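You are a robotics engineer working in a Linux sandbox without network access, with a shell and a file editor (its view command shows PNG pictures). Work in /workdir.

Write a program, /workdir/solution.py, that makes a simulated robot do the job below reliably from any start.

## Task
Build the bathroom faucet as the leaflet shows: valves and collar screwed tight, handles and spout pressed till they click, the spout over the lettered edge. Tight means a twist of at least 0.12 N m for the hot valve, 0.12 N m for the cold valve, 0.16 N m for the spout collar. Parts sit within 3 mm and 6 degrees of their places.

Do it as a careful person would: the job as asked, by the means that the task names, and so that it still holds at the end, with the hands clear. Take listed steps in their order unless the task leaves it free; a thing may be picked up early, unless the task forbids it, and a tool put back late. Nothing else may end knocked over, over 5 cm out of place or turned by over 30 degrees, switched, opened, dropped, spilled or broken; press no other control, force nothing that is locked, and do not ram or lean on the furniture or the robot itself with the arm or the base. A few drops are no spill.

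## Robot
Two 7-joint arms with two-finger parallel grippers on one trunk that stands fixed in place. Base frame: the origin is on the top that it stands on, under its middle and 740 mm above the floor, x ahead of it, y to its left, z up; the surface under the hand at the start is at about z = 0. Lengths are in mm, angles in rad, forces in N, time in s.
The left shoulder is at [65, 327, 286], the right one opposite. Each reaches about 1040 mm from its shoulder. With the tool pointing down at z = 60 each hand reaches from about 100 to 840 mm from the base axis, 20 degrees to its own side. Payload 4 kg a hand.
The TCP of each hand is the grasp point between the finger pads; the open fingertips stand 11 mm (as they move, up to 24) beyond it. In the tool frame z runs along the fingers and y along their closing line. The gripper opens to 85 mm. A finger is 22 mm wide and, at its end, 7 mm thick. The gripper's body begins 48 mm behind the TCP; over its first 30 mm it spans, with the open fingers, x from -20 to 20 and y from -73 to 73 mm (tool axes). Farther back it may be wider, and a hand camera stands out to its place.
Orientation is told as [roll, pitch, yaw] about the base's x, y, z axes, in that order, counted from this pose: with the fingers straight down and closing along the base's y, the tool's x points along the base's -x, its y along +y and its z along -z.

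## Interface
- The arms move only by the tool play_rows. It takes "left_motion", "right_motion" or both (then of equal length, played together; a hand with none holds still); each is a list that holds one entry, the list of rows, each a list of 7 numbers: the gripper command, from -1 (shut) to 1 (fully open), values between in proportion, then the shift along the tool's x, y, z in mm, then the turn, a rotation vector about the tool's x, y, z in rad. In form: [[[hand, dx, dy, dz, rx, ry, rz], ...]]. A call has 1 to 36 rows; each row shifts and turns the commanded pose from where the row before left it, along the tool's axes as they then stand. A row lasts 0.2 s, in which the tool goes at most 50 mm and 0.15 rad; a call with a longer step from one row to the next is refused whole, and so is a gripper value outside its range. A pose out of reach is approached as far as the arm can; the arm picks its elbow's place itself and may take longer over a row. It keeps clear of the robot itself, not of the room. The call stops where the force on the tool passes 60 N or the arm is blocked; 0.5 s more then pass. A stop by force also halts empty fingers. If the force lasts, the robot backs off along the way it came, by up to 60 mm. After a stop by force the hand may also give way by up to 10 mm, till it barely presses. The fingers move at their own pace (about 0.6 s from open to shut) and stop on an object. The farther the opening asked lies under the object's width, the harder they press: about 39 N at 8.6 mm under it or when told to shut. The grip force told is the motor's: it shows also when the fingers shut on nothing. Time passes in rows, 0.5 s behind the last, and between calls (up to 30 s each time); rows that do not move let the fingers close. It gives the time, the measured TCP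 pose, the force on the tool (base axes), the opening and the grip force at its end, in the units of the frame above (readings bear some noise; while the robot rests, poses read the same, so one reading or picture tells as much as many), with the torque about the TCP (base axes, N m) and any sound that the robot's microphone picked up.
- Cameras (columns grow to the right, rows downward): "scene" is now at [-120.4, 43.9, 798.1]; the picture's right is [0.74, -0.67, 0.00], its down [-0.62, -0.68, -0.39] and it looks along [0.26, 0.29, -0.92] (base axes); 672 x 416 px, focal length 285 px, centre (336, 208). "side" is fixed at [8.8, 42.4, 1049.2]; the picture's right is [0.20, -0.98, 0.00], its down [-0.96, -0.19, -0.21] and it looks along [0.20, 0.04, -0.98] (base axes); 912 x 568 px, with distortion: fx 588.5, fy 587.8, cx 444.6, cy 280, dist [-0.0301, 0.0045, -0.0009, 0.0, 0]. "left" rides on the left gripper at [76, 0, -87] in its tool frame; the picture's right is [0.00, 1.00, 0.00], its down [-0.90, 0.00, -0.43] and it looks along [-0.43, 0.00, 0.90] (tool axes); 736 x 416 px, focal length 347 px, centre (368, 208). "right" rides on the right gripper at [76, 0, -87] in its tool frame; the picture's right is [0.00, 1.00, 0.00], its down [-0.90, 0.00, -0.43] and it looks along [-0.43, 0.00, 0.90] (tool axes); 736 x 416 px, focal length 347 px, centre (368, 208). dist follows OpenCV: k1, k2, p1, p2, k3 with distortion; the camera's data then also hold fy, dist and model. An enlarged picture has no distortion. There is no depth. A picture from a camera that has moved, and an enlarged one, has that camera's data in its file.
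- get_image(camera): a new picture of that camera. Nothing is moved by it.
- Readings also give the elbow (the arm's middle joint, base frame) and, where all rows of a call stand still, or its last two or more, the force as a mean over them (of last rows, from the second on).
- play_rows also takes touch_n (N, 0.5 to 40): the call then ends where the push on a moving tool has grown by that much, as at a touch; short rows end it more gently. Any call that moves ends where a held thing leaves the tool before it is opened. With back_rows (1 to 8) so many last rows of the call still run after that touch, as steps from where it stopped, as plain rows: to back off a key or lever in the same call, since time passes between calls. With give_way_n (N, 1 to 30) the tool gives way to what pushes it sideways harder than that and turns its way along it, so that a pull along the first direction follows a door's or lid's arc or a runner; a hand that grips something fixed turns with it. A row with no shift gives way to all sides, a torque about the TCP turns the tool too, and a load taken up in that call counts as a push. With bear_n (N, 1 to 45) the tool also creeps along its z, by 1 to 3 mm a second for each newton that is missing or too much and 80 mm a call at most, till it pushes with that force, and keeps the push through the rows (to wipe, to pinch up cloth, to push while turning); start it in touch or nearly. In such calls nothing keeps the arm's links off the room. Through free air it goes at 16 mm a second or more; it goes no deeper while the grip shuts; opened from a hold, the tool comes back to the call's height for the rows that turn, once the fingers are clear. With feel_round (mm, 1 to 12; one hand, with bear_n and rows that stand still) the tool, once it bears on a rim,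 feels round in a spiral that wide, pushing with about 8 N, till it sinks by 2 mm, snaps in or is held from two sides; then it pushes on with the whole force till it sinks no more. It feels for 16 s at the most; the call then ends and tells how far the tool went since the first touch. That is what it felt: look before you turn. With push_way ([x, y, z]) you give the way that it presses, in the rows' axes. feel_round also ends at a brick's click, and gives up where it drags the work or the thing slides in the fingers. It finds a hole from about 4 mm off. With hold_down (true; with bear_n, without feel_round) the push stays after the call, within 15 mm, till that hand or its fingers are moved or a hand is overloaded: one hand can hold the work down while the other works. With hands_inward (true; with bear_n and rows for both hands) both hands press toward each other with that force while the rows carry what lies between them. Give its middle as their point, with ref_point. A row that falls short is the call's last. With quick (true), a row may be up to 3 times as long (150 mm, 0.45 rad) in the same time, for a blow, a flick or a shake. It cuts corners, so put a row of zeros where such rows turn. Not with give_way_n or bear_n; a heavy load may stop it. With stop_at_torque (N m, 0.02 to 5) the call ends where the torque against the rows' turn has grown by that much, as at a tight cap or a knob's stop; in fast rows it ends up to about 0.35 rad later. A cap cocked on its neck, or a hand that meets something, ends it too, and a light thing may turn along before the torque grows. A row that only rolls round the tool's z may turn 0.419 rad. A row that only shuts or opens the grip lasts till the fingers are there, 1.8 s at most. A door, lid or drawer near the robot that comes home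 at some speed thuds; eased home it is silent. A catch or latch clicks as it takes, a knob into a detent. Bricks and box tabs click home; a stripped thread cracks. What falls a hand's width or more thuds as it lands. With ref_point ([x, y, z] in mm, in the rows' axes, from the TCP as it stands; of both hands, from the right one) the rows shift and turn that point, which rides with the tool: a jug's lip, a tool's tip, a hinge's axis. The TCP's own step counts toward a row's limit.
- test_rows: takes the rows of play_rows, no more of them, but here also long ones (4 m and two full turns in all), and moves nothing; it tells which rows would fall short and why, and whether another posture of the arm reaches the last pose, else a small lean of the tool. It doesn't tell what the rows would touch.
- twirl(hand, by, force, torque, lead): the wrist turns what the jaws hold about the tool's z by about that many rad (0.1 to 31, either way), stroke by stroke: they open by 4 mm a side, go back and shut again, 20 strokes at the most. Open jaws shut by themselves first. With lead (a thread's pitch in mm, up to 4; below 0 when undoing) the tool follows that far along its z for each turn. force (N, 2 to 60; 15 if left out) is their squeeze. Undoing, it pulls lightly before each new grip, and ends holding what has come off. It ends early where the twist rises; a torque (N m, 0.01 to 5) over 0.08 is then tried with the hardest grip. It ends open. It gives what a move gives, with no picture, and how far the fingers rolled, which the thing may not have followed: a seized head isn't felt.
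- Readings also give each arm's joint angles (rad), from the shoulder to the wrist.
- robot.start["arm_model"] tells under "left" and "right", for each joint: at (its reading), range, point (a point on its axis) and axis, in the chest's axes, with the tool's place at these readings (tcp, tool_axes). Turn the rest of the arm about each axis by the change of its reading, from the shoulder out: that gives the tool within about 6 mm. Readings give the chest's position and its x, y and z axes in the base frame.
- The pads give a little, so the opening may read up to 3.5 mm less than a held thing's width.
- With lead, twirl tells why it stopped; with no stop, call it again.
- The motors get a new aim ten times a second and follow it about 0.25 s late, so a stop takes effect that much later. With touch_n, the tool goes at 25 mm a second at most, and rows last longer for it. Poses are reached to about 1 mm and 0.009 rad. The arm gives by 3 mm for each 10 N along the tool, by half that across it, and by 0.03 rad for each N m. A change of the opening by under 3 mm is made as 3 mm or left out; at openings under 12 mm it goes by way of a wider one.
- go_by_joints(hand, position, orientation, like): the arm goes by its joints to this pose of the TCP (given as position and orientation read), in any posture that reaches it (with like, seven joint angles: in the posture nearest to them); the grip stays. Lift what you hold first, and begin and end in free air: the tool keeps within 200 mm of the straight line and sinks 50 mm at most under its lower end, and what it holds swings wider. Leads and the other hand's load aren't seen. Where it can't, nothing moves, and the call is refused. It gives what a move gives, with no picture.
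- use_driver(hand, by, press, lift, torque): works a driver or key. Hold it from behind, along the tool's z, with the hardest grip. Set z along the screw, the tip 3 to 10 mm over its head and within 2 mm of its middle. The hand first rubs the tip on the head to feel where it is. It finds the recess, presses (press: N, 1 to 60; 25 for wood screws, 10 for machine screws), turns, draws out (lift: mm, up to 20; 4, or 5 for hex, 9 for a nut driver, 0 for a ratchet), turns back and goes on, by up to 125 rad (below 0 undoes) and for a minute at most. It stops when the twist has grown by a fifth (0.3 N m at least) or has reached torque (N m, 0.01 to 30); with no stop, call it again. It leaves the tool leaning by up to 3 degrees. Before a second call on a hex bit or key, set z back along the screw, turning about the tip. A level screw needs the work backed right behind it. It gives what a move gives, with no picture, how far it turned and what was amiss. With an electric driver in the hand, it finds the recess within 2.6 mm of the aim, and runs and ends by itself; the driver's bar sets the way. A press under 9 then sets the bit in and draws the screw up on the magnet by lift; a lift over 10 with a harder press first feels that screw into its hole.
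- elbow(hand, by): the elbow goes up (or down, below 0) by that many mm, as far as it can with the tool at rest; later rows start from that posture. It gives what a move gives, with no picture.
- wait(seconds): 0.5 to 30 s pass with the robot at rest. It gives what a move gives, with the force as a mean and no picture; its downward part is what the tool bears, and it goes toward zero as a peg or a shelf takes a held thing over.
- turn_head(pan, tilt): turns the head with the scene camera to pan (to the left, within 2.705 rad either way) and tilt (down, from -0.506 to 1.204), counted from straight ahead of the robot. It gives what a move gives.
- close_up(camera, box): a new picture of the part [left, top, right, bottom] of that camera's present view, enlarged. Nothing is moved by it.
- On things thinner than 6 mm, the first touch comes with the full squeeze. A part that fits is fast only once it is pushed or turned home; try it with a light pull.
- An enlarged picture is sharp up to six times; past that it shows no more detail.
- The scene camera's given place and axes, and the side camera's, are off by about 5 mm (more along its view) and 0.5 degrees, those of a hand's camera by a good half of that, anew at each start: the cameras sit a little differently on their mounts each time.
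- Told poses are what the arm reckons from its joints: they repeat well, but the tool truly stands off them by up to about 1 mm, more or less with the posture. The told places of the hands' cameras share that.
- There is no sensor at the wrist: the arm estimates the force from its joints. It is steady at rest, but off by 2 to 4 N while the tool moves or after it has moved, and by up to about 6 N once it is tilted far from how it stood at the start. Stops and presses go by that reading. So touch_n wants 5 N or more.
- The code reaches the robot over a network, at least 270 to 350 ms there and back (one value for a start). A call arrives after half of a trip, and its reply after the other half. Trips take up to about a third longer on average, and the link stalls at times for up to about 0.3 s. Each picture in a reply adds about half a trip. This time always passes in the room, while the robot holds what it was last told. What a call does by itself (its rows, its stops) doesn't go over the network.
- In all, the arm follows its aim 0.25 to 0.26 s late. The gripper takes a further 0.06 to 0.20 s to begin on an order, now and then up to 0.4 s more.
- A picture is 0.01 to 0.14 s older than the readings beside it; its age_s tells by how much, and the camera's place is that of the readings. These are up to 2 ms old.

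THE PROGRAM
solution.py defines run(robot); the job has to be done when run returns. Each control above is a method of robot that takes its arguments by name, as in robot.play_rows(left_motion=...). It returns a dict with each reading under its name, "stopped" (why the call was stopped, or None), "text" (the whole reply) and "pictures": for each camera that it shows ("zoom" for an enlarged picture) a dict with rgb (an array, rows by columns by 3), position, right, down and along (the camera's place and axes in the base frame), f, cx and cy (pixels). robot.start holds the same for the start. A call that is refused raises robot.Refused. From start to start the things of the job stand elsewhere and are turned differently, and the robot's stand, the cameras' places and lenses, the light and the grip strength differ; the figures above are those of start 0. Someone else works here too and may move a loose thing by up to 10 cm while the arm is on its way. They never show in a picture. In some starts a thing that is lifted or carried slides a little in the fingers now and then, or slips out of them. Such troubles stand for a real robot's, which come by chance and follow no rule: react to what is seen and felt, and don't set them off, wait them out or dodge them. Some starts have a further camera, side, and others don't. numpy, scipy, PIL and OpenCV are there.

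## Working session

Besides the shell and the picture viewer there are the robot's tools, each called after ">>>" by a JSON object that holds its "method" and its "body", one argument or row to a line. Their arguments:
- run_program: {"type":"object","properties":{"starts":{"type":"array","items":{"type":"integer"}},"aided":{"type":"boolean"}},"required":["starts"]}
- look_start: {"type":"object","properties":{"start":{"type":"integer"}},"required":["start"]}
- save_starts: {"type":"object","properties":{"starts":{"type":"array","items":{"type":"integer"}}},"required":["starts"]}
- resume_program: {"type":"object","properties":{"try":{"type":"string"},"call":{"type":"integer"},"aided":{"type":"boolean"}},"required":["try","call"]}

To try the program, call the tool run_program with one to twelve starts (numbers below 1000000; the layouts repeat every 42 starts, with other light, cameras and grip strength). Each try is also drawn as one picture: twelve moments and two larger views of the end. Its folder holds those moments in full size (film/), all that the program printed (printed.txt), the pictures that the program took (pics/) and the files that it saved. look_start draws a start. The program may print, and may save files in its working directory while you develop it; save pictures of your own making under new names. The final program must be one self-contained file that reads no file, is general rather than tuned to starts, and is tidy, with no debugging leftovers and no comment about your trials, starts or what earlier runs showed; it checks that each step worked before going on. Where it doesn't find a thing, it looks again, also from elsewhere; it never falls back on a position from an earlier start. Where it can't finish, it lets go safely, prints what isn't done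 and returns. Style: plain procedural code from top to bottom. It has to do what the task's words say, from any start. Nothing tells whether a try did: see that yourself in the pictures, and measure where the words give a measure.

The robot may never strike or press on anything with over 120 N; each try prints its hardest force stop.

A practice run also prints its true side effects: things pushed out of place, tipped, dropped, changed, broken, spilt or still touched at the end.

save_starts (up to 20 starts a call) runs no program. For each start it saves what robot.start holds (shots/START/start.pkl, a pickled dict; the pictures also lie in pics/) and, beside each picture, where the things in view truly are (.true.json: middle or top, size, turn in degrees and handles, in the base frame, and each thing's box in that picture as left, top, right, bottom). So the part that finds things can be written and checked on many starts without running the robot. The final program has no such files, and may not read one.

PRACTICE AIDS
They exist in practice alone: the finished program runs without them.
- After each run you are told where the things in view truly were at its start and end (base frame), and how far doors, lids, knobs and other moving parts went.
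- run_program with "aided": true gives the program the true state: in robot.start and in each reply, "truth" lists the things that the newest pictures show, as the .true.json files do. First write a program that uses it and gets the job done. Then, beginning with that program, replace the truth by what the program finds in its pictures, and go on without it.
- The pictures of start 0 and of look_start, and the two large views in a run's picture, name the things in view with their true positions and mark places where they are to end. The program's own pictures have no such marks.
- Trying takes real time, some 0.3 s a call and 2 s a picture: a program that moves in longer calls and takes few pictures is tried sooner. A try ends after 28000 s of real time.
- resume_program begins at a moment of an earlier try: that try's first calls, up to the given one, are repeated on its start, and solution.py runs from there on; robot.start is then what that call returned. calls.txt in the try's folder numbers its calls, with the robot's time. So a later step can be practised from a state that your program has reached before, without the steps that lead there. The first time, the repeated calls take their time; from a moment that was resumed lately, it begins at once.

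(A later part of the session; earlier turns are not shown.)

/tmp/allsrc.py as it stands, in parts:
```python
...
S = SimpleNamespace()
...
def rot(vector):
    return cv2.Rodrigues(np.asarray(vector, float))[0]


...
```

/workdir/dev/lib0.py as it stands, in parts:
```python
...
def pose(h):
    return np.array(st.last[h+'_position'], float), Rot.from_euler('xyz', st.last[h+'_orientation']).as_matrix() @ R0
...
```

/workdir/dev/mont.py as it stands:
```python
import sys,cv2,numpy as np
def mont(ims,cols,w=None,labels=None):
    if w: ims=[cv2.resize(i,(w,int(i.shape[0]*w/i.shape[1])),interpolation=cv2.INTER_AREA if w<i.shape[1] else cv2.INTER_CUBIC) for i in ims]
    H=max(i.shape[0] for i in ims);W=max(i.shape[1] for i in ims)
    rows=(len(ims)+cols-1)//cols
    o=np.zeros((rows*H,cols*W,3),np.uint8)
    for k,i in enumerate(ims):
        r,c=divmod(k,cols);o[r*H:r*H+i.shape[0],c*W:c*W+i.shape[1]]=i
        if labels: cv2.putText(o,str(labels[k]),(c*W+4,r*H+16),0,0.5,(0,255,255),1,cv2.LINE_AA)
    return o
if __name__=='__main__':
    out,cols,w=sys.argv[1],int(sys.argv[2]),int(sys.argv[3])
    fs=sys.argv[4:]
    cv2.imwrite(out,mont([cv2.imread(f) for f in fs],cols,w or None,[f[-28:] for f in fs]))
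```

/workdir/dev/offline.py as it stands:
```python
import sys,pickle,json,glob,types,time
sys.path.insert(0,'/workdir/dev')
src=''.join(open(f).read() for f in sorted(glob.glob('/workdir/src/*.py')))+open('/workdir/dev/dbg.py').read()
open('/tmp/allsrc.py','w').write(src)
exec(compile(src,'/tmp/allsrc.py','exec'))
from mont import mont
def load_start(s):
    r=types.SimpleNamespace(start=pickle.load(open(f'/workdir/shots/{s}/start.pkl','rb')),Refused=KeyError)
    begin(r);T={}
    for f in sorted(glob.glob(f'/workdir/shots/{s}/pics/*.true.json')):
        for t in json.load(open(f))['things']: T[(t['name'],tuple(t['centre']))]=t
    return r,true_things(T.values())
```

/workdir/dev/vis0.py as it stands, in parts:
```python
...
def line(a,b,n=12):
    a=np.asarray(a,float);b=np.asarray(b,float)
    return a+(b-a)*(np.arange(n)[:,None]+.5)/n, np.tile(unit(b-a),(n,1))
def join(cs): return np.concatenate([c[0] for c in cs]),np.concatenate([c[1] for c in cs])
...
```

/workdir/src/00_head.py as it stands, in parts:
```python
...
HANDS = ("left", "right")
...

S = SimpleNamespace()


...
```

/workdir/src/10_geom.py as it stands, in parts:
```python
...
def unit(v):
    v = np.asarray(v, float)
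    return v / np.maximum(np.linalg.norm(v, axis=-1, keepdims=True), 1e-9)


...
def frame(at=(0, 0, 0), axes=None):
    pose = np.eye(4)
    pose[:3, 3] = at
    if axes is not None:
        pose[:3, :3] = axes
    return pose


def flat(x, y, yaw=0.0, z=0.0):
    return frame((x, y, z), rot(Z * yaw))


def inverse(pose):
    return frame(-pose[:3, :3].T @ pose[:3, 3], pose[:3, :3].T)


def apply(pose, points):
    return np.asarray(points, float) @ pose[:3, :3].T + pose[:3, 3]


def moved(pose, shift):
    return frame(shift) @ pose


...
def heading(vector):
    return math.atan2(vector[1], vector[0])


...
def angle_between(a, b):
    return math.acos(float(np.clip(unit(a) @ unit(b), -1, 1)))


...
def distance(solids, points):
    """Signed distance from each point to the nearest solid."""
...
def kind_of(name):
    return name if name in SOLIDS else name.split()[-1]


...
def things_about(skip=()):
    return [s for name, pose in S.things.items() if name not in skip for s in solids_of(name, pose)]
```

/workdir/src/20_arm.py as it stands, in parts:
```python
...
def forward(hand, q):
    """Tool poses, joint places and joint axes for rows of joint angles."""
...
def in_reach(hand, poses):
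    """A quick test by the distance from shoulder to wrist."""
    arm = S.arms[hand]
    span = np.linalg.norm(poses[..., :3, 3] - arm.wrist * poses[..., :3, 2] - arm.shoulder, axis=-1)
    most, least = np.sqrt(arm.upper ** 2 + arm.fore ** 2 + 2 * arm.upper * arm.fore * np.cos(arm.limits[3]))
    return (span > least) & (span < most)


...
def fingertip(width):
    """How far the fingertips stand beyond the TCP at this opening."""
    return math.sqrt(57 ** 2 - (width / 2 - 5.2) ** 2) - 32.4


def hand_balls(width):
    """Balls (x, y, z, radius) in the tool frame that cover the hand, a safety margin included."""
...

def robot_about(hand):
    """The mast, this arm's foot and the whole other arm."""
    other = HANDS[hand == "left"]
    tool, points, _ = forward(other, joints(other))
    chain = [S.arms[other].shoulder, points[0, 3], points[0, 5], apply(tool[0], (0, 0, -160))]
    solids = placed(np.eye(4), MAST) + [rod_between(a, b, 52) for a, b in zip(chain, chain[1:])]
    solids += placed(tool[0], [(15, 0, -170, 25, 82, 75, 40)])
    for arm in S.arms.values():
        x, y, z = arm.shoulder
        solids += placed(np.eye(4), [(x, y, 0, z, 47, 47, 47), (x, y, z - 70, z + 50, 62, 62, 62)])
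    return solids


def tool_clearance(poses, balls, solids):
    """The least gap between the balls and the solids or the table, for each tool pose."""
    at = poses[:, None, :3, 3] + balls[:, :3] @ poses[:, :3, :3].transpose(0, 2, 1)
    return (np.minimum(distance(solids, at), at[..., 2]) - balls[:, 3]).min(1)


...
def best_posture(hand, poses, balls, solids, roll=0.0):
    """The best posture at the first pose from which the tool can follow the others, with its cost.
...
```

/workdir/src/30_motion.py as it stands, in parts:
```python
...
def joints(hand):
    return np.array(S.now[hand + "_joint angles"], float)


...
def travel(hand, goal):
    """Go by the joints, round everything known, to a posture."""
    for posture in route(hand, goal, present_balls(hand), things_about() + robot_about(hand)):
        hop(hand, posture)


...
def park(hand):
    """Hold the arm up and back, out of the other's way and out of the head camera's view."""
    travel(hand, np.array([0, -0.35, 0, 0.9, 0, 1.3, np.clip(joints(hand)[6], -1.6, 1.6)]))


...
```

View /workdir/start0/pics/000_side.png

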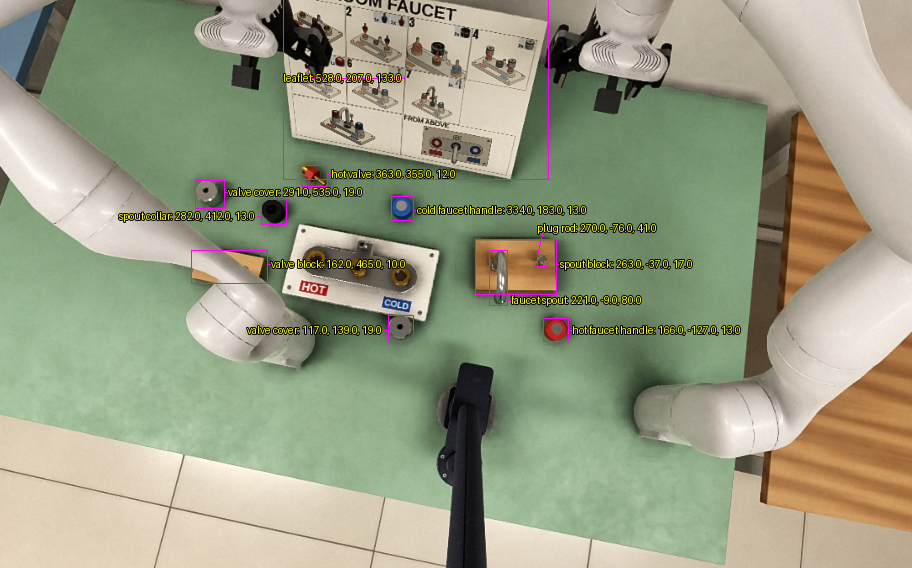

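```bash
cd /workdir && ls view runs runs/*/ | head -80; cat dev/truth2.py; python3 dev/truth2.py | head -60
```

```text
runs:
004_start1
005_start1
006_start1
007_start1
008_start1

runs/004_start1/:
calls.txt
film
film.png
pics
printed.txt
solution.py

runs/005_start1/:
calls.txt
film
film.png
pics
printed.txt
solution.py

runs/006_start1/:
calls.txt
film
film.png
pics
printed.txt
solution.py

runs/007_start1/:
calls.txt
film
film.png
geo.pkl
pics
printed.txt
solution.py

runs/008_start1/:
calls.txt
film
film.png
geo.pkl
pics
printed.txt
solution.py

view:
a.png
b.png
import json,glob,pickle
for s in range(42):
    T={}
    for f in sorted(glob.glob(f'shots/{s}/pics/*.true.json')):
        for t in json.load(open(f))['things']:
            T[(t['name'],tuple(t['centre']))]=t
    o=''
    for k in sorted(T):
        t=T[k]
        n=''.join(w[0] for w in t['name'].split())
        if n in('pr','fs'):continue
        c=t['centre']
        o+=f" {n}({c[0]:.0f},{c[1]:.0f}"+(f",y{t['yaw']:.0f}" if n in('sb','l','vb') else '')+(f",t{t['tilt']}" if t['tilt'] not in(0,90) else '')+')'
    print(s,o)
0  cfh(334,183) hfh(166,-127) hv(363,355) l(528,207,y-90) sb(263,-37,y-79) sc(282,412) vb(162,465,y-90) vc(117,139) vc(291,535)
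1  cfh(150,-107) cv(150,286) hfh(386,117) hv(426,358) l(657,17,y-89) sb(433,-136,y-70) sc(410,211) vb(262,315,y-90) vc(129,128) vc(443,292)
2  cfh(112,-61) cv(378,250) hfh(457,148) hv(165,125) l(610,51,y-92) sb(355,-167,y-59) sc(370,368) vb(262,315,y-90) vc(94,235) vc(191,251)
3  cfh(741,-164) cv(65,105) hfh(381,131) hv(271,-180) l(446,295,y-7) sb(621,-9,y-22) sc(137,-15) vb(135,-88,y0) vc(141,129) vc(221,76)
4  cfh(737,-193) cv(221,42) hfh(447,-189) hv(591,108) l(578,264,y4) sb(723,3,y-18) sc(372,-179) vb(235,-88,y0) vc(193,123) vc(435,84)
5  cfh(64,186) cv(144,308) hfh(435,80) hv(377,155,t66) l(613,229,y-97) sb(290,-45,y-85) sc(443,488) vb(262,415,y-90) vc(150,177) vc(414,307)
6  cfh(132,-232) cv(394,47) hfh(216,127) hv(94,40) l(641,91,y-83) sb(360,-188,y-64) sc(414,138) vb(262,315,y-90) vc(402,232) vc(446,443)
7  cfh(208,155) cv(374,52,t63) hfh(155,-54) hv(419,154) l(643,113,y-96) sb(328,-179,y-107) sc(152,373) vb(262,315,y-90) vc(409,234) vc(479,-38)
8  cfh(173,8) cv(148,513) hfh(419,191) hv(366,394) l(630,235,y-90) sb(394,-28,y-79) sc(401,301) vb(262,465,y-90) vc(372,525) vc(520,550)
9  cfh(260,-95) cv(122,255) hfh(469,172) hv(408,332) l(628,282,y-89) sb(416,-63,y-91) sc(449,435) vb(262,465,y-90) vc(159,556) vc(395,548)
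10  cfh(480,5) cv(217,-20) hfh(240,-254) hv(395,385) l(661,82,y-90) sb(370,-156,y-64) sc(168,186) vb(262,315,y-90) vc(377,236) vc(436,74)
11  cfh(375,76) cv(165,115) hfh(53,124) hv(163,201) l(584,169,y-84) sb(211,-82,y-70) sc(339,417) vb(212,365,y-90) vc(290,325) vc(350,168)
12  cfh(100,45) cv(379,230) hfh(445,272) l(597,339,y-88) sb(317,31,y-97) sc(334,499) vb(212,515,y-90) vc(134,430) vc(367,396)
13  cfh(123,-151) cv(397,161) hfh(163,3) hv(417,59) l(641,71,y-95) sb(367,-251,y-72) sc(414,-126) vc(143,228) vc(345,269)
14  cfh(415,-84) cv(221,-58) hfh(165,-171) hv(388,135) l(625,26,y-78) sb(285,-264,y-83) sc(430,-7) vc(74,222) vc(164,76)
15  cfh(403,197) cv(454,389) hfh(214,235) hv(352,447) l(635,316,y-92) sb(447,17,y-76) sc(419,283) vb(262,515,y-90) vc(174,389) vc(374,560)
16  cfh(208,7) cv(180,368) hfh(314,12) hv(172,280) l(623,174,y-84) sb(423,60,y-105) sc(358,512) vb(262,465,y-90) vc(313,617) vc(432,448)
17  cfh(401,-133) cv(364,398) hfh(112,-166) hv(106,20) l(548,195,y-87) sb(294,-73,y-84) sc(358,262) vb(212,365,y-90) vc(121,204) vc(376,194)
18  cfh(308,47) cv(305,230) hfh(321,117) hv(282,394) l(539,166,y-90) sb(185,-2,y-122) sc(69,453) vb(162,465,y-90) vc(43,237) vc(311,512)
19  cfh(485,-47) cv(187,252) hfh(388,193) hv(88,212) l(644,266,y-95) sb(367,-22,y-110) sc(395,498) vb(262,465,y-90) vc(419,300) vc(425,412)
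20  cfh(162,182) cv(246,556) hfh(415,-152) hv(364,445) l(645,140,y-88) sb(297,-34,y-85) sc(364,513) vb(262,415,y-90) vc(160,297) vc(402,34)
21  cfh(116,-36) cv(264,83) hfh(9,199) hv(11,433) l(519,260,y-92) sb(328,-45,y-117) sc(338,304) vb(212,465,y-90) vc(245,612) vc(367,584)
22  cfh(368,28) cv(283,160) hfh(135,26) hv(350,190) l(537,236,y-86) sb(266,-47,y-98) sc(297,295) vc(293,441) vc(347,551)
23  cfh(491,75) cv(332,514) hfh(118,-47) hv(184,196) l(634,189,y-88) sb(317,4,y-87) sc(433,588) vb(262,515,y-90) vc(173,482) vc(445,521)
24  cfh(132,-127) cv(389,246) hfh(113,195) hv(314,345) l(554,241,y-91) sb(302,8,y-118) sc(357,459) vb(162,415,y-90) vc(244,524) vc(293,265)
25  cfh(309,-146) cv(387,296) hfh(76,132) hv(338,452) l(618,140,y-101) sb(281,-22,y-81) sc(532,450) vb(262,465,y-90) vc(418,122) vc(435,410)
26  cfh(218,-34) cv(182,294) hfh(194,-186) hv(221,184) l(640,133,y-88) sb(420,-156,y-130) sc(392,226) vb(262,315,y-90) vc(403,30) vc(465,275)
27  cfh(201,-33) cv(163,122) hfh(190,47) hv(84,177) l(642,138,y-87) sb(318,-164,y-77) sc(478,358) vb(262,315,y-90) vc(199,197) vc(388,295)
28  cfh(405,137) cv(439,425) hfh(128,134) hv(186,297) l(621,164,y-80) sb(268,-108,y-122) sc(404,248) vb(262,415,y-90) vc(345,543) vc(386,357)
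29  cfh(114,-107) cv(379,210) hfh(227,-286) hv(435,165) l(665,-9,y-89) sb(378,-272,y-100) sc(423,361) vc(174,216) vc(407,-79)
30  cfh(104,-225) cv(219,41) hfh(234,-176) hv(522,157) l(608,-134,y-80) sb(343,-294,y-98) sc(140,62) vb(262,215,y-90) vc(56,130) vc(385,369)
31  cfh(81,-113) cv(215,106) hfh(261,-274) hv(441,407) l(617,112,y-89) sb(339,-140,y-93) sc(428,268) vc(67,134) vc(442,74)
32  cfh(30,-175) cv(429,247) hfh(167,-107) hv(421,-93) l(617,24,y-82) sb(374,-278,y-73) sc(383,119) vc(57,159) vc(127,43)
33  cfh(385,-163) cv(92,29) hfh(144,115) hv(28,102) l(589,133,y-91) sb(240,-258,y-62) sc(392,315) vb(212,265,y-90) vc(86,241) vc(306,293)
34  cfh(214,274) hfh(238,-16) hv(385,478) l(636,367,y-99) sb(435,40,y-88) sc(449,257) vb(262,515,y-90) vc(416,175) vc(461,328)
35  cfh(70,-197) cv(395,224) hfh(280,-301) hv(391,-11) l(648,183,y-89) sb(422,-140,y-109) sc(404,332) vb(262,315,y-90) vc(334,305) vc(395,77)
36  cfh(209,189) cv(163,255) hfh(169,38) hv(523,542) l(624,225,y-87) sb(408,-50,y-62) sc(447,438) vb(262,465,y-90) vc(162,325) vc(393,249)
37  cfh(416,313) cv(356,397) hfh(476,-122) hv(147,500) l(638,154,y-95) sb(410,18,y-63) sc(162,371) vb(262,465,y-90) vc(276,600) vc(382,492)
38  cfh(406,-170) cv(342,-65) hfh(90,-175) hv(357,16) l(574,-51,y-88) sb(366,-339,y-60) sc(291,331) vc(62,211) vc(346,168)
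39  cfh(207,64) cv(156,128) hfh(455,37) l(648,129,y-94) sb(367,-119,y-96) sc(346,420) vb(262,415,y-90) vc(159,315) vc(493,271)
40  cfh(228,-90) cv(285,485) hfh(181,216) hv(545,375) l(623,68,y-96) sb(318,-217,y-73) sc(464,76) vb(262,315,y-90) vc(199,59) vc(366,315)
41  cfh(789,-226) cv(319,-72) hfh(585,65) hv(479,79) l(446,291,y1) sb(683,-53,y24) sc(270,-189) vb(235,-88,y0) vc(355,-221) vc(466,-139)
```

```bash
cd /workdir && cat shots/5/pics/*side.true.json | head -c 1800; echo; python3 - <<'E'
exec(open('/workdir/dev/offline.py').read())
r,S.things=load_start(1)
a=S.arms['left'];print(a.limits,a.upper,a.fore,a.wrist,a.shoulder)
print(r.start.keys())
E
```

```text
{"time_s": 0.0, "things": [{"name": "valve cover", "centre": [150.0, 177.0, 19.0], "size": [40.0, 40.0, 37.0], "yaw": 151.0, "tilt": 0, "foot_top_z": [0.0, 37.0], "box": [404, 306, 426, 331]}, {"name": "valve cover", "centre": [414.0, 307.0, 19.0], "size": [40.0, 40.0, 37.0], "yaw": 145.0, "tilt": 0, "foot_top_z": [0.0, 37.0], "box": [378, 164, 399, 189]}, {"name": "plug rod", "centre": [293.0, -84.0, 41.0], "size": [15.0, 15.0, 73.0], "yaw": -85.0, "tilt": 0, "foot_top_z": [4.0, 77.0], "box": [565, 272, 575, 283]}, {"name": "hot valve", "centre": [377.0, 155.0, 18.0], "size": [27.0, 23.0, 52.0], "yaw": -94.0, "tilt": 66, "foot_top_z": [-8.0, 44.0], "box": [449, 202, 467, 222]}, {"name": "hot faucet handle", "centre": [435.0, 80.0, 13.0], "size": [38.0, 38.0, 26.0], "yaw": 15.0, "tilt": 0, "foot_top_z": [0.0, 26.0], "box": [491, 185, 511, 207]}, {"name": "cold valve", "centre": [144.0, 308.0, 12.0], "size": [27.0, 23.0, 52.0], "yaw": 151.0, "tilt": 90, "foot_top_z": [0.0, 23.0], "box": [338, 294, 361, 316]}, {"name": "cold faucet handle", "centre": [64.0, 186.0, 13.0], "size": [38.0, 38.0, 26.0], "yaw": -38.0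, "tilt": 0, "foot_top_z": [0.0, 26.0], "box": [387, 350, 408, 372]}, {"name": "spout collar", "centre": [443.0, 488.0, 13.0], "size": [38.0, 38.0, 26.0], "yaw": 102.0, "tilt": 0, "foot_top_z": [0.0, 27.0], "box": [296, 131, 317, 154]}, {"name": "faucet spout", "centre": [251.0, -13.0, 80.0], "size": [24.0, 92.0, 147.0], "yaw": -85.0, "tilt": 2, "foot_top_z": [5.0, 154.0], "box": [521, 261, 538, 310]}, {"name": "spout block", "centre": [290.0, -45.0, 17.0], "size": [140.0, 90.0, 34.0], "yaw": -85.0, "tilt": 0, "foot_top_z": [0.0, 34.0], "box": [505, 249, 586, 310]}, {"name": "leaflet", "centre": [613.0, 229.0, 133.0], "size": [420.0, 193.0, 265.0], "yaw": -97.0, "ti
[[-2.93  2.93]
 [-2.1   2.1 ]
 [-2.93  2.93]
 [ 0.25  2.49]
 [-2.93  2.93]
 [-1.98  1.98]
 [-2.95  2.95]] 420.79141741786896 314.3326566587399 309.50038202908615 [ 60.17 329.89 285.9 ]
dict_keys(['stopped', 'text', 'clock', 'left_position', 'left_orientation', 'left_force', 'left_ft_torque', 'left_gripper_width', 'left_grip_force', 'left_joint angles', 'left_elbow', 'right_position', 'right_orientation', 'right_force', 'right_ft_torque', 'right_gripper_width', 'right_grip_force', 'right_joint angles', 'right_elbow', 'chest position', 'chest axes', 'head pan, tilt', 'pictures', 'arm_model'])
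```

```bash
cd /workdir && ls runs/004_start1/pics | head -30; ls shots/5/pics; cat dev/lib0.py | head -60
```

```text
000_left.json
000_left.png
000_right.json
000_right.png
000_scene.json
000_scene.png
000_side.json
000_side.png
002_scene.json
002_scene.png
003_zoom.json
003_zoom.png
005_zoom.json
005_zoom.png
006_zoom.json
006_zoom.png
000_left.json
000_left.png
000_left.true.json
000_right.json
000_right.png
000_right.true.json
000_scene.json
000_scene.png
000_scene.true.json
000_side.json
000_side.png
000_side.true.json
import math
import numpy as np
import cv2
from scipy.spatial.transform import Rotation as Rot

R0 = np.diag([-1.0, 1.0, -1.0])
class S: pass
st = S()
def call(name, **kw):
    r = getattr(st.robot, name)(**kw)
    if 'left_position' in r: st.last = r
    return r
def pose(h):
    return np.array(st.last[h+'_position'], float), Rot.from_euler('xyz', st.last[h+'_orientation']).as_matrix() @ R0
def down(yaw, pitch=0.0):
    return (Rot.from_euler('z', yaw) * Rot.from_euler('y', pitch)).as_matrix() @ R0
def rows_to(p, R, p1, R1, g, step=45, turn=0.14):
    rv = Rot.from_matrix(R.T @ R1).as_rotvec()
    n = max(1, int(math.ceil(np.linalg.norm(p1-p)/step)), int(math.ceil(np.linalg.norm(rv)/turn)))
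    rows = []
    dR = Rot.from_rotvec(rv/n).as_matrix()
    for i in range(n):
        rows.append([g, *(R.T @ ((p1-p)/n)), *(rv/n)])
        R = R @ dR
    return [[float(x) for x in r] for r in rows]
def play(h, rows, **kw):
    for i in range(0, len(rows), 36):
        r = call('play_rows', **{h+'_motion': [rows[i:i+36]]}, **kw)
        if r['stopped']: print('STOP', r['stopped']); break
    return r
def move(h, p1, R1=None, g=None, step=45, turn=0.14, **kw):
    p, R = pose(h)
    if g is None: g = st.grip[h]
    st.grip[h] = g
    return play(h, rows_to(p, R, np.array(p1, float), R if R1 is None else R1, g, step, turn), **kw)
def proj(c, P):
    d = np.asarray(P, float) - c['position']
    z = d @ c['along']
    return np.stack([c['cx'] + c['f']*(d @ c['right'])/z, c['cy'] + c['f']*(d @ c['down'])/z], -1)
def zoom(cam, P, half):
    c = call('get_image', camera=cam)['pictures'][cam]
    u = proj(c, P); z = (np.asarray(P)-c['position']) @ c['along']
    H, W = c['rgb'].shape[:2]
    hy = half*c['f']/z; hx = hy*W/H
    x = np.clip(u[0], hx, W-hx); y = np.clip(u[1], hy, H-hy)
    return call('close_up', camera=cam, box=[float(x-hx), float(y-hy), float(x+hx), float(y+hy)])['pictures']['zoom']
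CAM = np.array([76., 0, -87]); CAMZ = np.array([-0.43, 0, 0.903])
def look_pose(P, R, dist):
    return np.asarray(P, float) - R @ (CAM + CAMZ*dist)
def init(robot):
    st.robot = robot; st.last = robot.start; st.grip = {'left': 1.0, 'right': 1.0}
def brief(h):
    r = st.last
    return f"t{r['clock']:.1f} p{r[h+'_position']} o{r[h+'_orientation']} F{r[h+'_force']} T{r[h+'_ft_torque']} w{r[h+'_gripper_width']} g{r[h+'_grip_force']} stop={r['stopped']}"
def extra(r):
    keep=[l for l in r['text'].split('\n') if not l.startswith(('clock','left_','right_','chest','head'))]
    return ' | '.join(keep)
```

```bash
cd /workdir && cat > src/50_plan.py <<'E'


# ---------------------------------------------------------------- choosing grasps

def backed(pose, by=HOVER):
    return pose @ frame((0, 0, -by))


def grasp_of(name, pose, closing, lean, deep=False):
    """The tool pose that holds the part, closing along a level direction and leaning about it."""
    height, width, lowest = GRIPS[kind_of(name)]
    axes = rot(closing * lean) @ np.c_[np.cross(closing, -Z), closing, -Z]
    axis = pose[:3, 2]
    tip = apply(pose, (0, 0, height)) + 10 * axes[:, 2]
    tip += Z * max(0, 2 - tip[2] + 11 * abs(axes[2, 0]))
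    tip += axis * max(0, lowest - (tip - pose[:3, 3]) @ axis + 11 * abs(axes[:, 0] @ axis))
    return frame(tip - fingertip(width) * axes[:, 2], axes)


def in_grasp(name, pose, grasp):
    """The part in the tool frame; a round part is given the turn that puts its y along the closing line."""
    held = inverse(grasp) @ pose
    if name != "spout":
        held = held @ flat(0, 0, heading(held[1, :2]) - math.pi / 2)
    return held


def grasps(name, pose, leans):
    """Possible grasps of a part where it is, as (lean, tool pose)."""
    if abs(pose[2, 2]) < 0.9:
        closings = [s * unit(np.cross(pose[:3, 2], Z)) for s in (1, -1)]
    elif name == "spout":
        closings = [s * unit(pose[:3, 1] * (1, 1, 0)) for s in (1, -1)]
    else:
        closings = [rot(Z * a) @ Y for a in TURNS]
    return [(lean, grasp_of(name, pose, closing, lean)) for closing in closings for lean in leans]


def jaw_width(name):
    return GRIPS[kind_of(name)][1] + 14


def stance(hand, options, balls, solids, roll=0.0):
    """The best of several tool paths (cost, poses) for one hand: (cost, poses, posture), or None."""
    if not options:
        return None
    paths = np.array([path for _, path in options])
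    usable = np.flatnonzero(in_reach(hand, paths).all(1))
    if not len(usable):
        return None
    free = np.array([tool_clearance(paths[usable, k], balls, solids) for k in range(paths.shape[1])]).min(0)
    outward = unit((paths[usable, -1, :3, 3] - S.arms[hand].shoulder) * (1, 1, 0))
    inward = (paths[usable, -1, :3, 0] * outward).sum(1)
    costs = np.array([options[i][0] for i in usable]) + 1 / (1 + np.maximum(free, 0))
    found = []
    for k in [k for k in np.argsort(costs + 0.2 * np.abs(inward - CAMERA_SIDE)) if free[k] > 0][:14]:
        best = best_posture(hand, paths[usable[k]], balls, solids, roll)
        if best:
            found.append((costs[k] + best[1], paths[usable[k]], best[0]))
        if len(found) == 3:
            break
    return min(found, key=lambda f: f[0], default=None)


def surroundings(hand, skip):
    return things_about(skip) + robot_about(hand, parked=True)


def set_downs(name, hand, in_tool, poses, solids):
    """The best way to bring the held part down to one of the poses, given as (cost, pose)."""
    tools = [(cost, pose @ inverse(in_tool)) for cost, pose in poses]
    options = [(cost, [moved(tool, Z * DROP), tool]) for cost, tool in tools if tool[2, 2] < -0.3]
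    return stance(hand, options, hand_balls(jaw_width(name) - 6), solids)


def rests(name, in_tool, solids):
    """Poses on free table where the held part can be put down, the roomiest first."""
    spots = np.array([(x, y, 25.0) for x in range(220, 541, 40) for y in range(-300, 521, 40)])
    local = apply(inverse(S.things["plate"]), spots)
    room = np.minimum(distance(solids, spots), 90)
    reach = np.min([np.abs(np.linalg.norm(spots - arm.shoulder, axis=1) - 520) for arm in S.arms.values()], 0)
    order = np.argsort(reach / 4 + np.linalg.norm(local, axis=1) / 15 - room)
    chosen = []
    for k in order:
        if room[k] > 50 and on_table(spots[k], 110) and all(np.linalg.norm(spots[k] - c) > 110 for c in chosen):
            chosen.append(spots[k])
    return chosen[:5]


def plan(name, pose, goals, depth):
    """How to take the part so that it gets to a goal with at most so many rests on the table.

    Gives (cost, hand, pick, place, rest or None), where pick and place are as stance gives them."""
    kind, found = kind_of(name), []
    for hand in HANDS:
        solids = surroundings(hand, [name])
        balls = hand_balls(jaw_width(name))
        for lean in LEANS:
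            kinds = {}
            for _, grasp in grasps(name, pose, [lean]):
                held = in_grasp(name, pose, grasp)
                kinds.setdefault(tuple(np.round(held[:3, 2] * 20)), (held, []))[1].append((0, [backed(grasp), grasp]))
            for held, options in kinds.values():
                slant = angle_between(held[:3, 2], -Z)
                if not depth and slant > SLANT[kind]:
                    continue
                pick = stance(hand, options, balls, solids)
                if not pick:
                    continue
                held = in_grasp(name, pose, pick[1][-1])
                if not depth:
                    place = set_downs(name, hand, held, goals, solids)
                    if place:
                        found.append((pick[0] + place[0] + 2 * lean ** 2 + 2 * slant ** 2, hand, pick, place, None))
                else:
                    found.append((pick[0] + 2 * lean ** 2, hand, pick, held, None))
    return found
E
echo
```

```text
(no output)
```

```bash
cd /workdir && cat > src/50_plan.py <<'E'


# ---------------------------------------------------------------- choosing grasps and rests

def backed(pose, by=HOVER):
    return pose @ frame((0, 0, -by))


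def jaw_width(name):
    return GRIPS[kind_of(name)].width + 14


def grasp_of(name, pose, closing, lean):
    """The tool pose that holds the part, closing along a level direction and leaning about it."""
    grip, axis = GRIPS[kind_of(name)], pose[:3, 2]
    axes = rot(closing * lean) @ np.c_[np.cross(closing, -Z), closing, -Z]
    tip = apply(pose, (0, 0, grip.height)) + 10 * axes[:, 2]
    tip += Z * max(0, 2.2 - tip[2] + 11 * abs(axes[2, 0]))
    tip += axis * max(0, grip.lowest - (tip - pose[:3, 3]) @ axis + 11 * abs(axes[:, 0] @ axis))
    return frame(tip - fingertip(grip.width) * axes[:, 2], axes)


def in_grasp(name, pose, tool):
    """The part in the tool frame; a round part is given the turn that puts its y along the closing line."""
    held = inverse(tool) @ pose
    return held if name == "spout" else held @ flat(0, 0, heading(held[1, :2]) - math.pi / 2)


def stance(hand, paths, balls, solids, roll=0.0):
    """The best of several tool paths for one hand, with its posture and cost, or None."""
    paths = np.array(paths).reshape(-1, 2, 4, 4)
    paths = paths[in_reach(hand, paths).all(1)]
    if not len(paths):
        return None
    free = np.minimum(tool_clearance(paths[:, 0], balls, solids), tool_clearance(paths[:, 1], balls, solids))
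    reach = paths[:, 1, :3, 3] - S.arms[hand].wrist * paths[:, 1, :3, 2] - S.arms[hand].shoulder
    facing = (paths[:, 1, :3, 0] * unit(reach * (1, 1, 0))).sum(1)
    costs = 1 / (1 + np.maximum(free, 0)) + 0.1 * np.abs(facing) + np.abs(np.linalg.norm(reach, axis=1) - 500) / 500
    found = []
    for k in [k for k in np.argsort(costs) if free[k] > 0][:16]:
        best = best_posture(hand, paths[k], balls, solids, roll)
        if best:
            found.append(SimpleNamespace(hand=hand, above=paths[k, 0], at=paths[k, 1], posture=best[0],
                                         cost=costs[k] + best[1]))
        if len(found) == 3:
            break
    return min(found, key=lambda f: f.cost, default=None)


def surroundings(hand, name):
    return things_about([name]) + robot_about(hand, PARKED)


def picks(name, pose, most_slant, leans=LEANS, roll=0.0):
    """The ways to take the part where it is, with the tool at most this far off the part's axis."""
    if abs(pose[2, 2]) < 0.9:
        groups = [[s * unit(np.cross(pose[:3, 2], Z))] for s in (1, -1)]
    elif name == "spout":
        groups = [[s * unit(pose[:3, 1] * (1, 1, 0))] for s in (1, -1)]
    else:
        groups = [[rot(Z * a) @ Y for a in TURNS]]
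    for lean in leans:
        for closings in groups:
            tools = [grasp_of(name, pose, closing, lean) for closing in closings]
            slant = angle_between(pose[:3, 2], -tools[0][:3, 2])
            for hand in HANDS if slant < most_slant else ():
                pick = stance(hand, [[backed(tool), tool] for tool in tools], hand_balls(jaw_width(name)),
                              surroundings(hand, name), roll)
                if pick:
                    pick.in_tool, pick.slant = in_grasp(name, pose, pick.at), slant
                    pick.cost += 2 * lean ** 2
                    yield pick


def set_down(name, hand, in_tool, poses, roll=0.0):
    """The best way to bring the held part down to one of the poses, or None."""
    tools = [tool for tool in np.array(poses) @ inverse(in_tool) if tool[2, 2] < -0.3]
    place = stance(hand, [[moved(tool, Z * DROP), tool] for tool in tools], hand_balls(jaw_width(name)),
                   surroundings(hand, name), roll)
    if place:
        place.cost += 2 * angle_between(place.at[:3, 2], -Z) ** 2
    return place


def spun(name, pose):
    """The poses that are all the same for this part."""
    return [pose] if name == "spout" else [pose @ flat(0, 0, a) for a in TURNS]


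def rests(name):
    """Poses on free table where the part can be put down to be taken anew; each as a list of equals."""
    spots = apply(S.things["plate"], [(x, y, 20) for x in range(-240, 321, 30) for y in range(-390, 391, 30)])
    room = distance(things_about([name]) + robot_about("left", PARKED), spots)
    reach = np.array([np.abs(np.linalg.norm(spots - arm.shoulder, axis=1) - 500) for arm in S.arms.values()])
    chosen = []
    for k in np.argsort(reach.min(0) / 4 + reach.max(0) / 8 - np.minimum(room, 90)):
        if room[k] > 45 and len(chosen) < 5 and all(np.linalg.norm(spots[k] - c) > 100 for c in chosen):
            chosen.append(spots[k])
    grip = GRIPS[kind_of(name)]
    for x, y, _ in chosen if grip.stands else ():
        yield spun(name, flat(x, y))
    sides = [rot(X * math.pi / 2), rot(X * -math.pi / 2)] if name == "spout" else [rot(Y * math.pi / 2)]
    for x, y, _ in chosen:
        for yaw in TURNS[::2]:
            for side in sides:
                lying = flat(x, y, yaw, grip.width / 2) @ frame(axes=side) @ frame((0, 0, -grip.height))
                yield [lying] if name == "spout" else [lying, lying @ flat(0, 0, math.pi)]


def plan(name, pose, goal, stops):
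    """A pick and a set-down from which the part reaches its goal with so many rests on the table, or None."""
    grip = GRIPS[kind_of(name)]
    if stops:
        options = list(picks(name, pose, math.pi + 1))
        targets = rests(name) if options else ()
    else:
        options, targets = picks(name, pose, grip.slant), [spun(name, goal)]
    for poses in targets:
        if stops and not (any(((np.array(poses) @ inverse(p.in_tool))[:, 2, 2] < -0.55).any() for p in options)
                          and plan(name, poses[0], goal, stops - 1)):
            continue
        ways = []
        for pick in options:
            place = set_down(name, pick.hand, pick.in_tool, poses)
            if place:
                ways.append(SimpleNamespace(pick=pick, place=place, poses=poses, last=not stops))
            if len(ways) == (8 if kind_of(name) == "valve" else 2):
                break
        if ways:
            return min(ways, key=lambda way: way.pick.cost + way.place.cost)
    return None
E
python3 - <<'E'
import re
p='/workdir/src/00_head.py';s=open(p).read()
s=s.replace('''S = SimpleNamespace()
''','''# Where a part is gripped: height on its axis, width there, lowest height for a fingertip, how far the
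# tool may be off its axis when it is fitted, and whether it can be stood on the table.
GRIPS = {kind: SimpleNamespace(height=h, width=w, lowest=low, slant=slant, stands=stands)
         for kind, h, w, low, slant, stands in [
             ("valve", 20, 23, 7, 1.25, False), ("collar", 16, 38, 6, 0.1, True), ("cover", 24, 40, 14, 0.1, True),
             ("handle", 16, 38, 6, 0.1, True), ("rod", 66, 15, 56, 1.0, False), ("spout", 108, 16, 98, 1.0, False)]}
TURNS = np.arange(24) * math.pi / 12
LEANS = (0, 0.79, -0.79, 0.26, -0.26, 0.52, -0.52, 0.66, -0.66, 0.92, -0.92)
HOVER, DROP = 60.0, 45.0
PARKED = np.array([0, -0.35, 0, 0.9, 0, 1.3, 1.57])

S = SimpleNamespace()
''')
open(p,'w').write(s)
p='/workdir/src/20_arm.py';s=open(p).read()
s=s.replace('''def robot_about(hand):
    """The mast, this arm's foot and the whole other arm."""
    other = HANDS[hand == "left"]
    tool, points, _ = forward(other, joints(other))''','''def robot_about(hand, posture=None):
    """The mast, this arm's foot and the whole other arm, as it stands or in the given posture."""
    other = HANDS[hand == "left"]
    tool, points, _ = forward(other, joints(other) if posture is None else posture)''')
open(p,'w').write(s)
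p='/workdir/src/30_motion.py';s=open(p).read()
s=s.replace("travel(hand, np.array([0, -0.35, 0, 0.9, 0, 1.3, np.clip(joints(hand)[6], -1.6, 1.6)]))","travel(hand, np.r_[PARKED[:6], math.copysign(PARKED[6], joints(hand)[6])])")
open(p,'w').write(s)
E
cat > dev/t2.py <<'E'
exec(open('/workdir/dev/offline.py').read())
GO={'hot valve':(0,75,47),'cold valve':(0,-75,47),'collar':(0,0,52),'first cover':(0,75,38),'second cover':(0,-75,38),'hot handle':(0,75,75),'cold handle':(0,-75,75),'rod':(38,0,30),'spout':(0,0,35)}
for s in map(int,sys.argv[1:]):
    r,S.things=load_start(s)
    if 'plate' not in S.things: print(s,'no plate');continue
    for h in HANDS: S.now[h+'_joint angles']=PARKED
    o=f'{s} plate{S.things["plate"][:2,3]}'
    t=time.time()
    for n,g in GO.items():
        goal=S.things['plate']@flat(g[0],g[1],math.pi if n=='spout' else 0,g[2])
        if n in S.things:
            for stops in range(3):
                w=plan(n,S.things[n],goal,stops)
                if w:break
            o+=f" | {n[:6]}:"+(f"{stops}{w.pick.hand[0]} {angle_between(w.pick.at[:3,2],-Z):.1f}/{angle_between(w.place.at[:3,2],-Z):.1f}" if w else 'NONE')
        S.things[n]=goal
        if n.endswith('valve') or n=='collar':
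            k=list(picks(n,goal,.1,[0]))
            o+=' tw'+''.join(p.hand[0] for p in k)
    print(o,round(time.time()-t,1),flush=True)
E
time python3 dev/t2.py 0 1 2 3 4 5 6 7 8 9 10 11 12 15 21 33
```

```text
0 plate[202. 230.] | hot va:0r 0.8/0.8 twr twr | collar:1r 0.8/0.8 twr | first :0r 0.0/0.0 | second:1l 0.0/0.0 | hot ha:1l 0.0/0.0 | cold h:0r 0.0/0.0 | rod:0r 0.0/0.0 | spout:0r 0.0/0.0 6.1
1 plate[302.  80.] | hot va:0r 0.7/0.9 twlr | cold v:0r 0.7/0.9 twlr | collar:0r 0.0/0.0 twlr | first :0r 0.0/0.0 | second:0l 0.0/0.0 | hot ha:0r 0.0/0.0 | cold h:0l 0.0/0.0 | rod:0r 0.0/0.0 | spout:0r 0.0/0.0 2.0
2 plate[302.  80.] | hot va:0r 0.8/0.8 twlr | cold v:0r 0.7/0.9 twlr | collar:0l 0.0/0.0 twlr | first :0r 0.0/0.0 | second:1r 0.8/0.8 | hot ha:0r 0.0/0.0 | cold h:0l 0.0/0.0 | rod:0r 0.0/0.0 | spout:0r 0.0/0.0 4.0
3 plate[370. -48.] | hot va:1l 0.0/0.0 twlr | cold v:1r 0.0/0.0 twlr | collar:0l 0.0/0.0 twlr | first :0r 0.0/0.0 | second:0r 0.0/0.0 | hot ha:0l 0.0/0.0 | cold h:0r 0.0/0.0 | rod:0r 0.0/0.0 | spout:0r 0.0/0.0 3.3
4 plate[470. -48.] | hot va:0l 0.8/0.8 twlr | cold v:0l 0.7/0.9 twlr | collar:0l 0.0/0.0 twlr | first :0l 0.0/0.0 | second:0r 0.0/0.0 | hot ha:0r 0.0/0.0 | cold h:0r 0.0/0.0 | rod:0r 0.8/0.8 | spout:0r 0.8/0.8 2.8
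5 plate[302. 180.] | hot va:0r 0.3/0.9 twlr | cold v:0l 0.9/0.7 twlr | collar:0l 0.0/0.0 twlr | first :0r 0.0/0.0 | second:0l 0.0/0.0 | hot ha:0r 0.0/0.0 | cold h:0r 0.0/0.0 | rod:0l 0.0/0.0 | spout:0r 0.0/0.0 2.5
6 plate[302.  80.] | hot va:1r 0.3/0.3 twlr | cold v:1l 0.0/0.0 twlr | collar:0r 0.0/0.0 twlr | first :0r 0.0/0.0 | second:0l 0.0/0.0 | hot ha:0r 0.0/0.0 | cold h:1l 0.8/0.8 | rod:0r 0.0/0.0 | spout:0r 0.0/0.0 7.0
7 plate[302.  80.] | hot va:0r 0.8/0.8 twlr | cold v:NONE twlr | collar:1r 0.8/0.8 twlr | first :0r 0.0/0.0 | second:0r 0.0/0.0 | hot ha:0l 0.0/0.0 | cold h:0r 0.0/0.0 | rod:0l 0.0/0.0 | spout:0l 0.0/0.0 3.9
8 plate[302. 230.] | hot va:0r 0.7/0.9 twlr | cold v:0l 0.9/0.7 twlr | collar:0r 0.0/0.0 twlr | first :0l 0.0/0.0 | second:0l 0.0/0.0 | hot ha:0r 0.0/0.0 | cold h:0r 0.0/0.0 | rod:0r 0.0/0.0 | spout:0r 0.0/0.0 2.5
9 plate[302. 230.] | hot va:0l 0.5/1.1 twlr | cold v:0r 0.5/1.1 twlr | collar:0l 0.0/0.0 twlr | first :1l 0.8/0.8 | second:0l 0.0/0.0 | hot ha:0r 0.0/0.0 | cold h:0l 0.0/0.0 | rod:0r 0.0/0.0 | spout:0r 0.0/0.0 3.0
10 plate[302.  80.] | hot va:0l 0.8/0.8 twlr | cold v:NONE twlr | collar:0r 0.0/0.0 twlr | first :0r 0.0/0.0 | second:0l 0.0/0.0 | hot ha:0l 0.0/0.0 | cold h:0r 0.0/0.0 | rod:0r 0.0/0.0 | spout:0r 0.0/0.0 2.5
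11 plate[252. 130.] | hot va:0r 0.5/1.1 twr | cold v:NONE twlr | collar:0l 0.0/0.0 twlr | first :0r 0.0/0.0 | second:0r 0.0/0.0 | hot ha:0r 0.0/0.0 | cold h:0r 0.0/0.0 | rod:0l 0.0/0.0 | spout:0r 0.0/0.0 1.9
12 plate[252. 280.] tw | cold v:0r 0.7/0.9 twr | collar:1l 0.0/0.0 twr | first :1l 0.0/0.0 | second:1l 0.8/0.8 | hot ha:NONE | cold h:1l 0.8/0.8 | rod:0r 0.0/0.0 | spout:0r 0.0/0.0 74.7
15 plate[302. 280.] | hot va:0l 0.7/0.9 twl | cold v:0l 0.8/0.8 twlr | collar:0r 0.0/0.0 twlr | first :1r 0.8/0.8 | second:0l 0.0/0.0 | hot ha:1r 0.0/0.0 | cold h:0r 0.0/0.0 | rod:0r 0.0/0.0 | spout:0r 0.0/0.0 5.0
21 plate[252. 230.] | hot va:0l 0.8/0.8 twr | cold v:NONE twlr | collar:0r 0.0/0.0 twr | first :1l 0.0/0.0 | second:0l 0.0/0.0 | hot ha:0r 0.0/0.0 | cold h:0r 0.0/0.0 | rod:0r 0.0/0.0 | spout:0r 0.0/0.0 3.1
33 plate[252.  30.] | hot va:0r 0.8/0.8 twlr | cold v:1r 0.5/0.5 twlr | collar:0l 0.0/0.0 twlr | first :0r 0.0/0.0 | second:1r 0.8/0.8 | hot ha:0r 0.0/0.0 | cold h:0l 0.0/0.0 | rod:0l 0.0/0.0 | spout:0l 0.0/0.0 3.8
real	2m8.644s
user	2m8.693s
sys	0m0.048s
```

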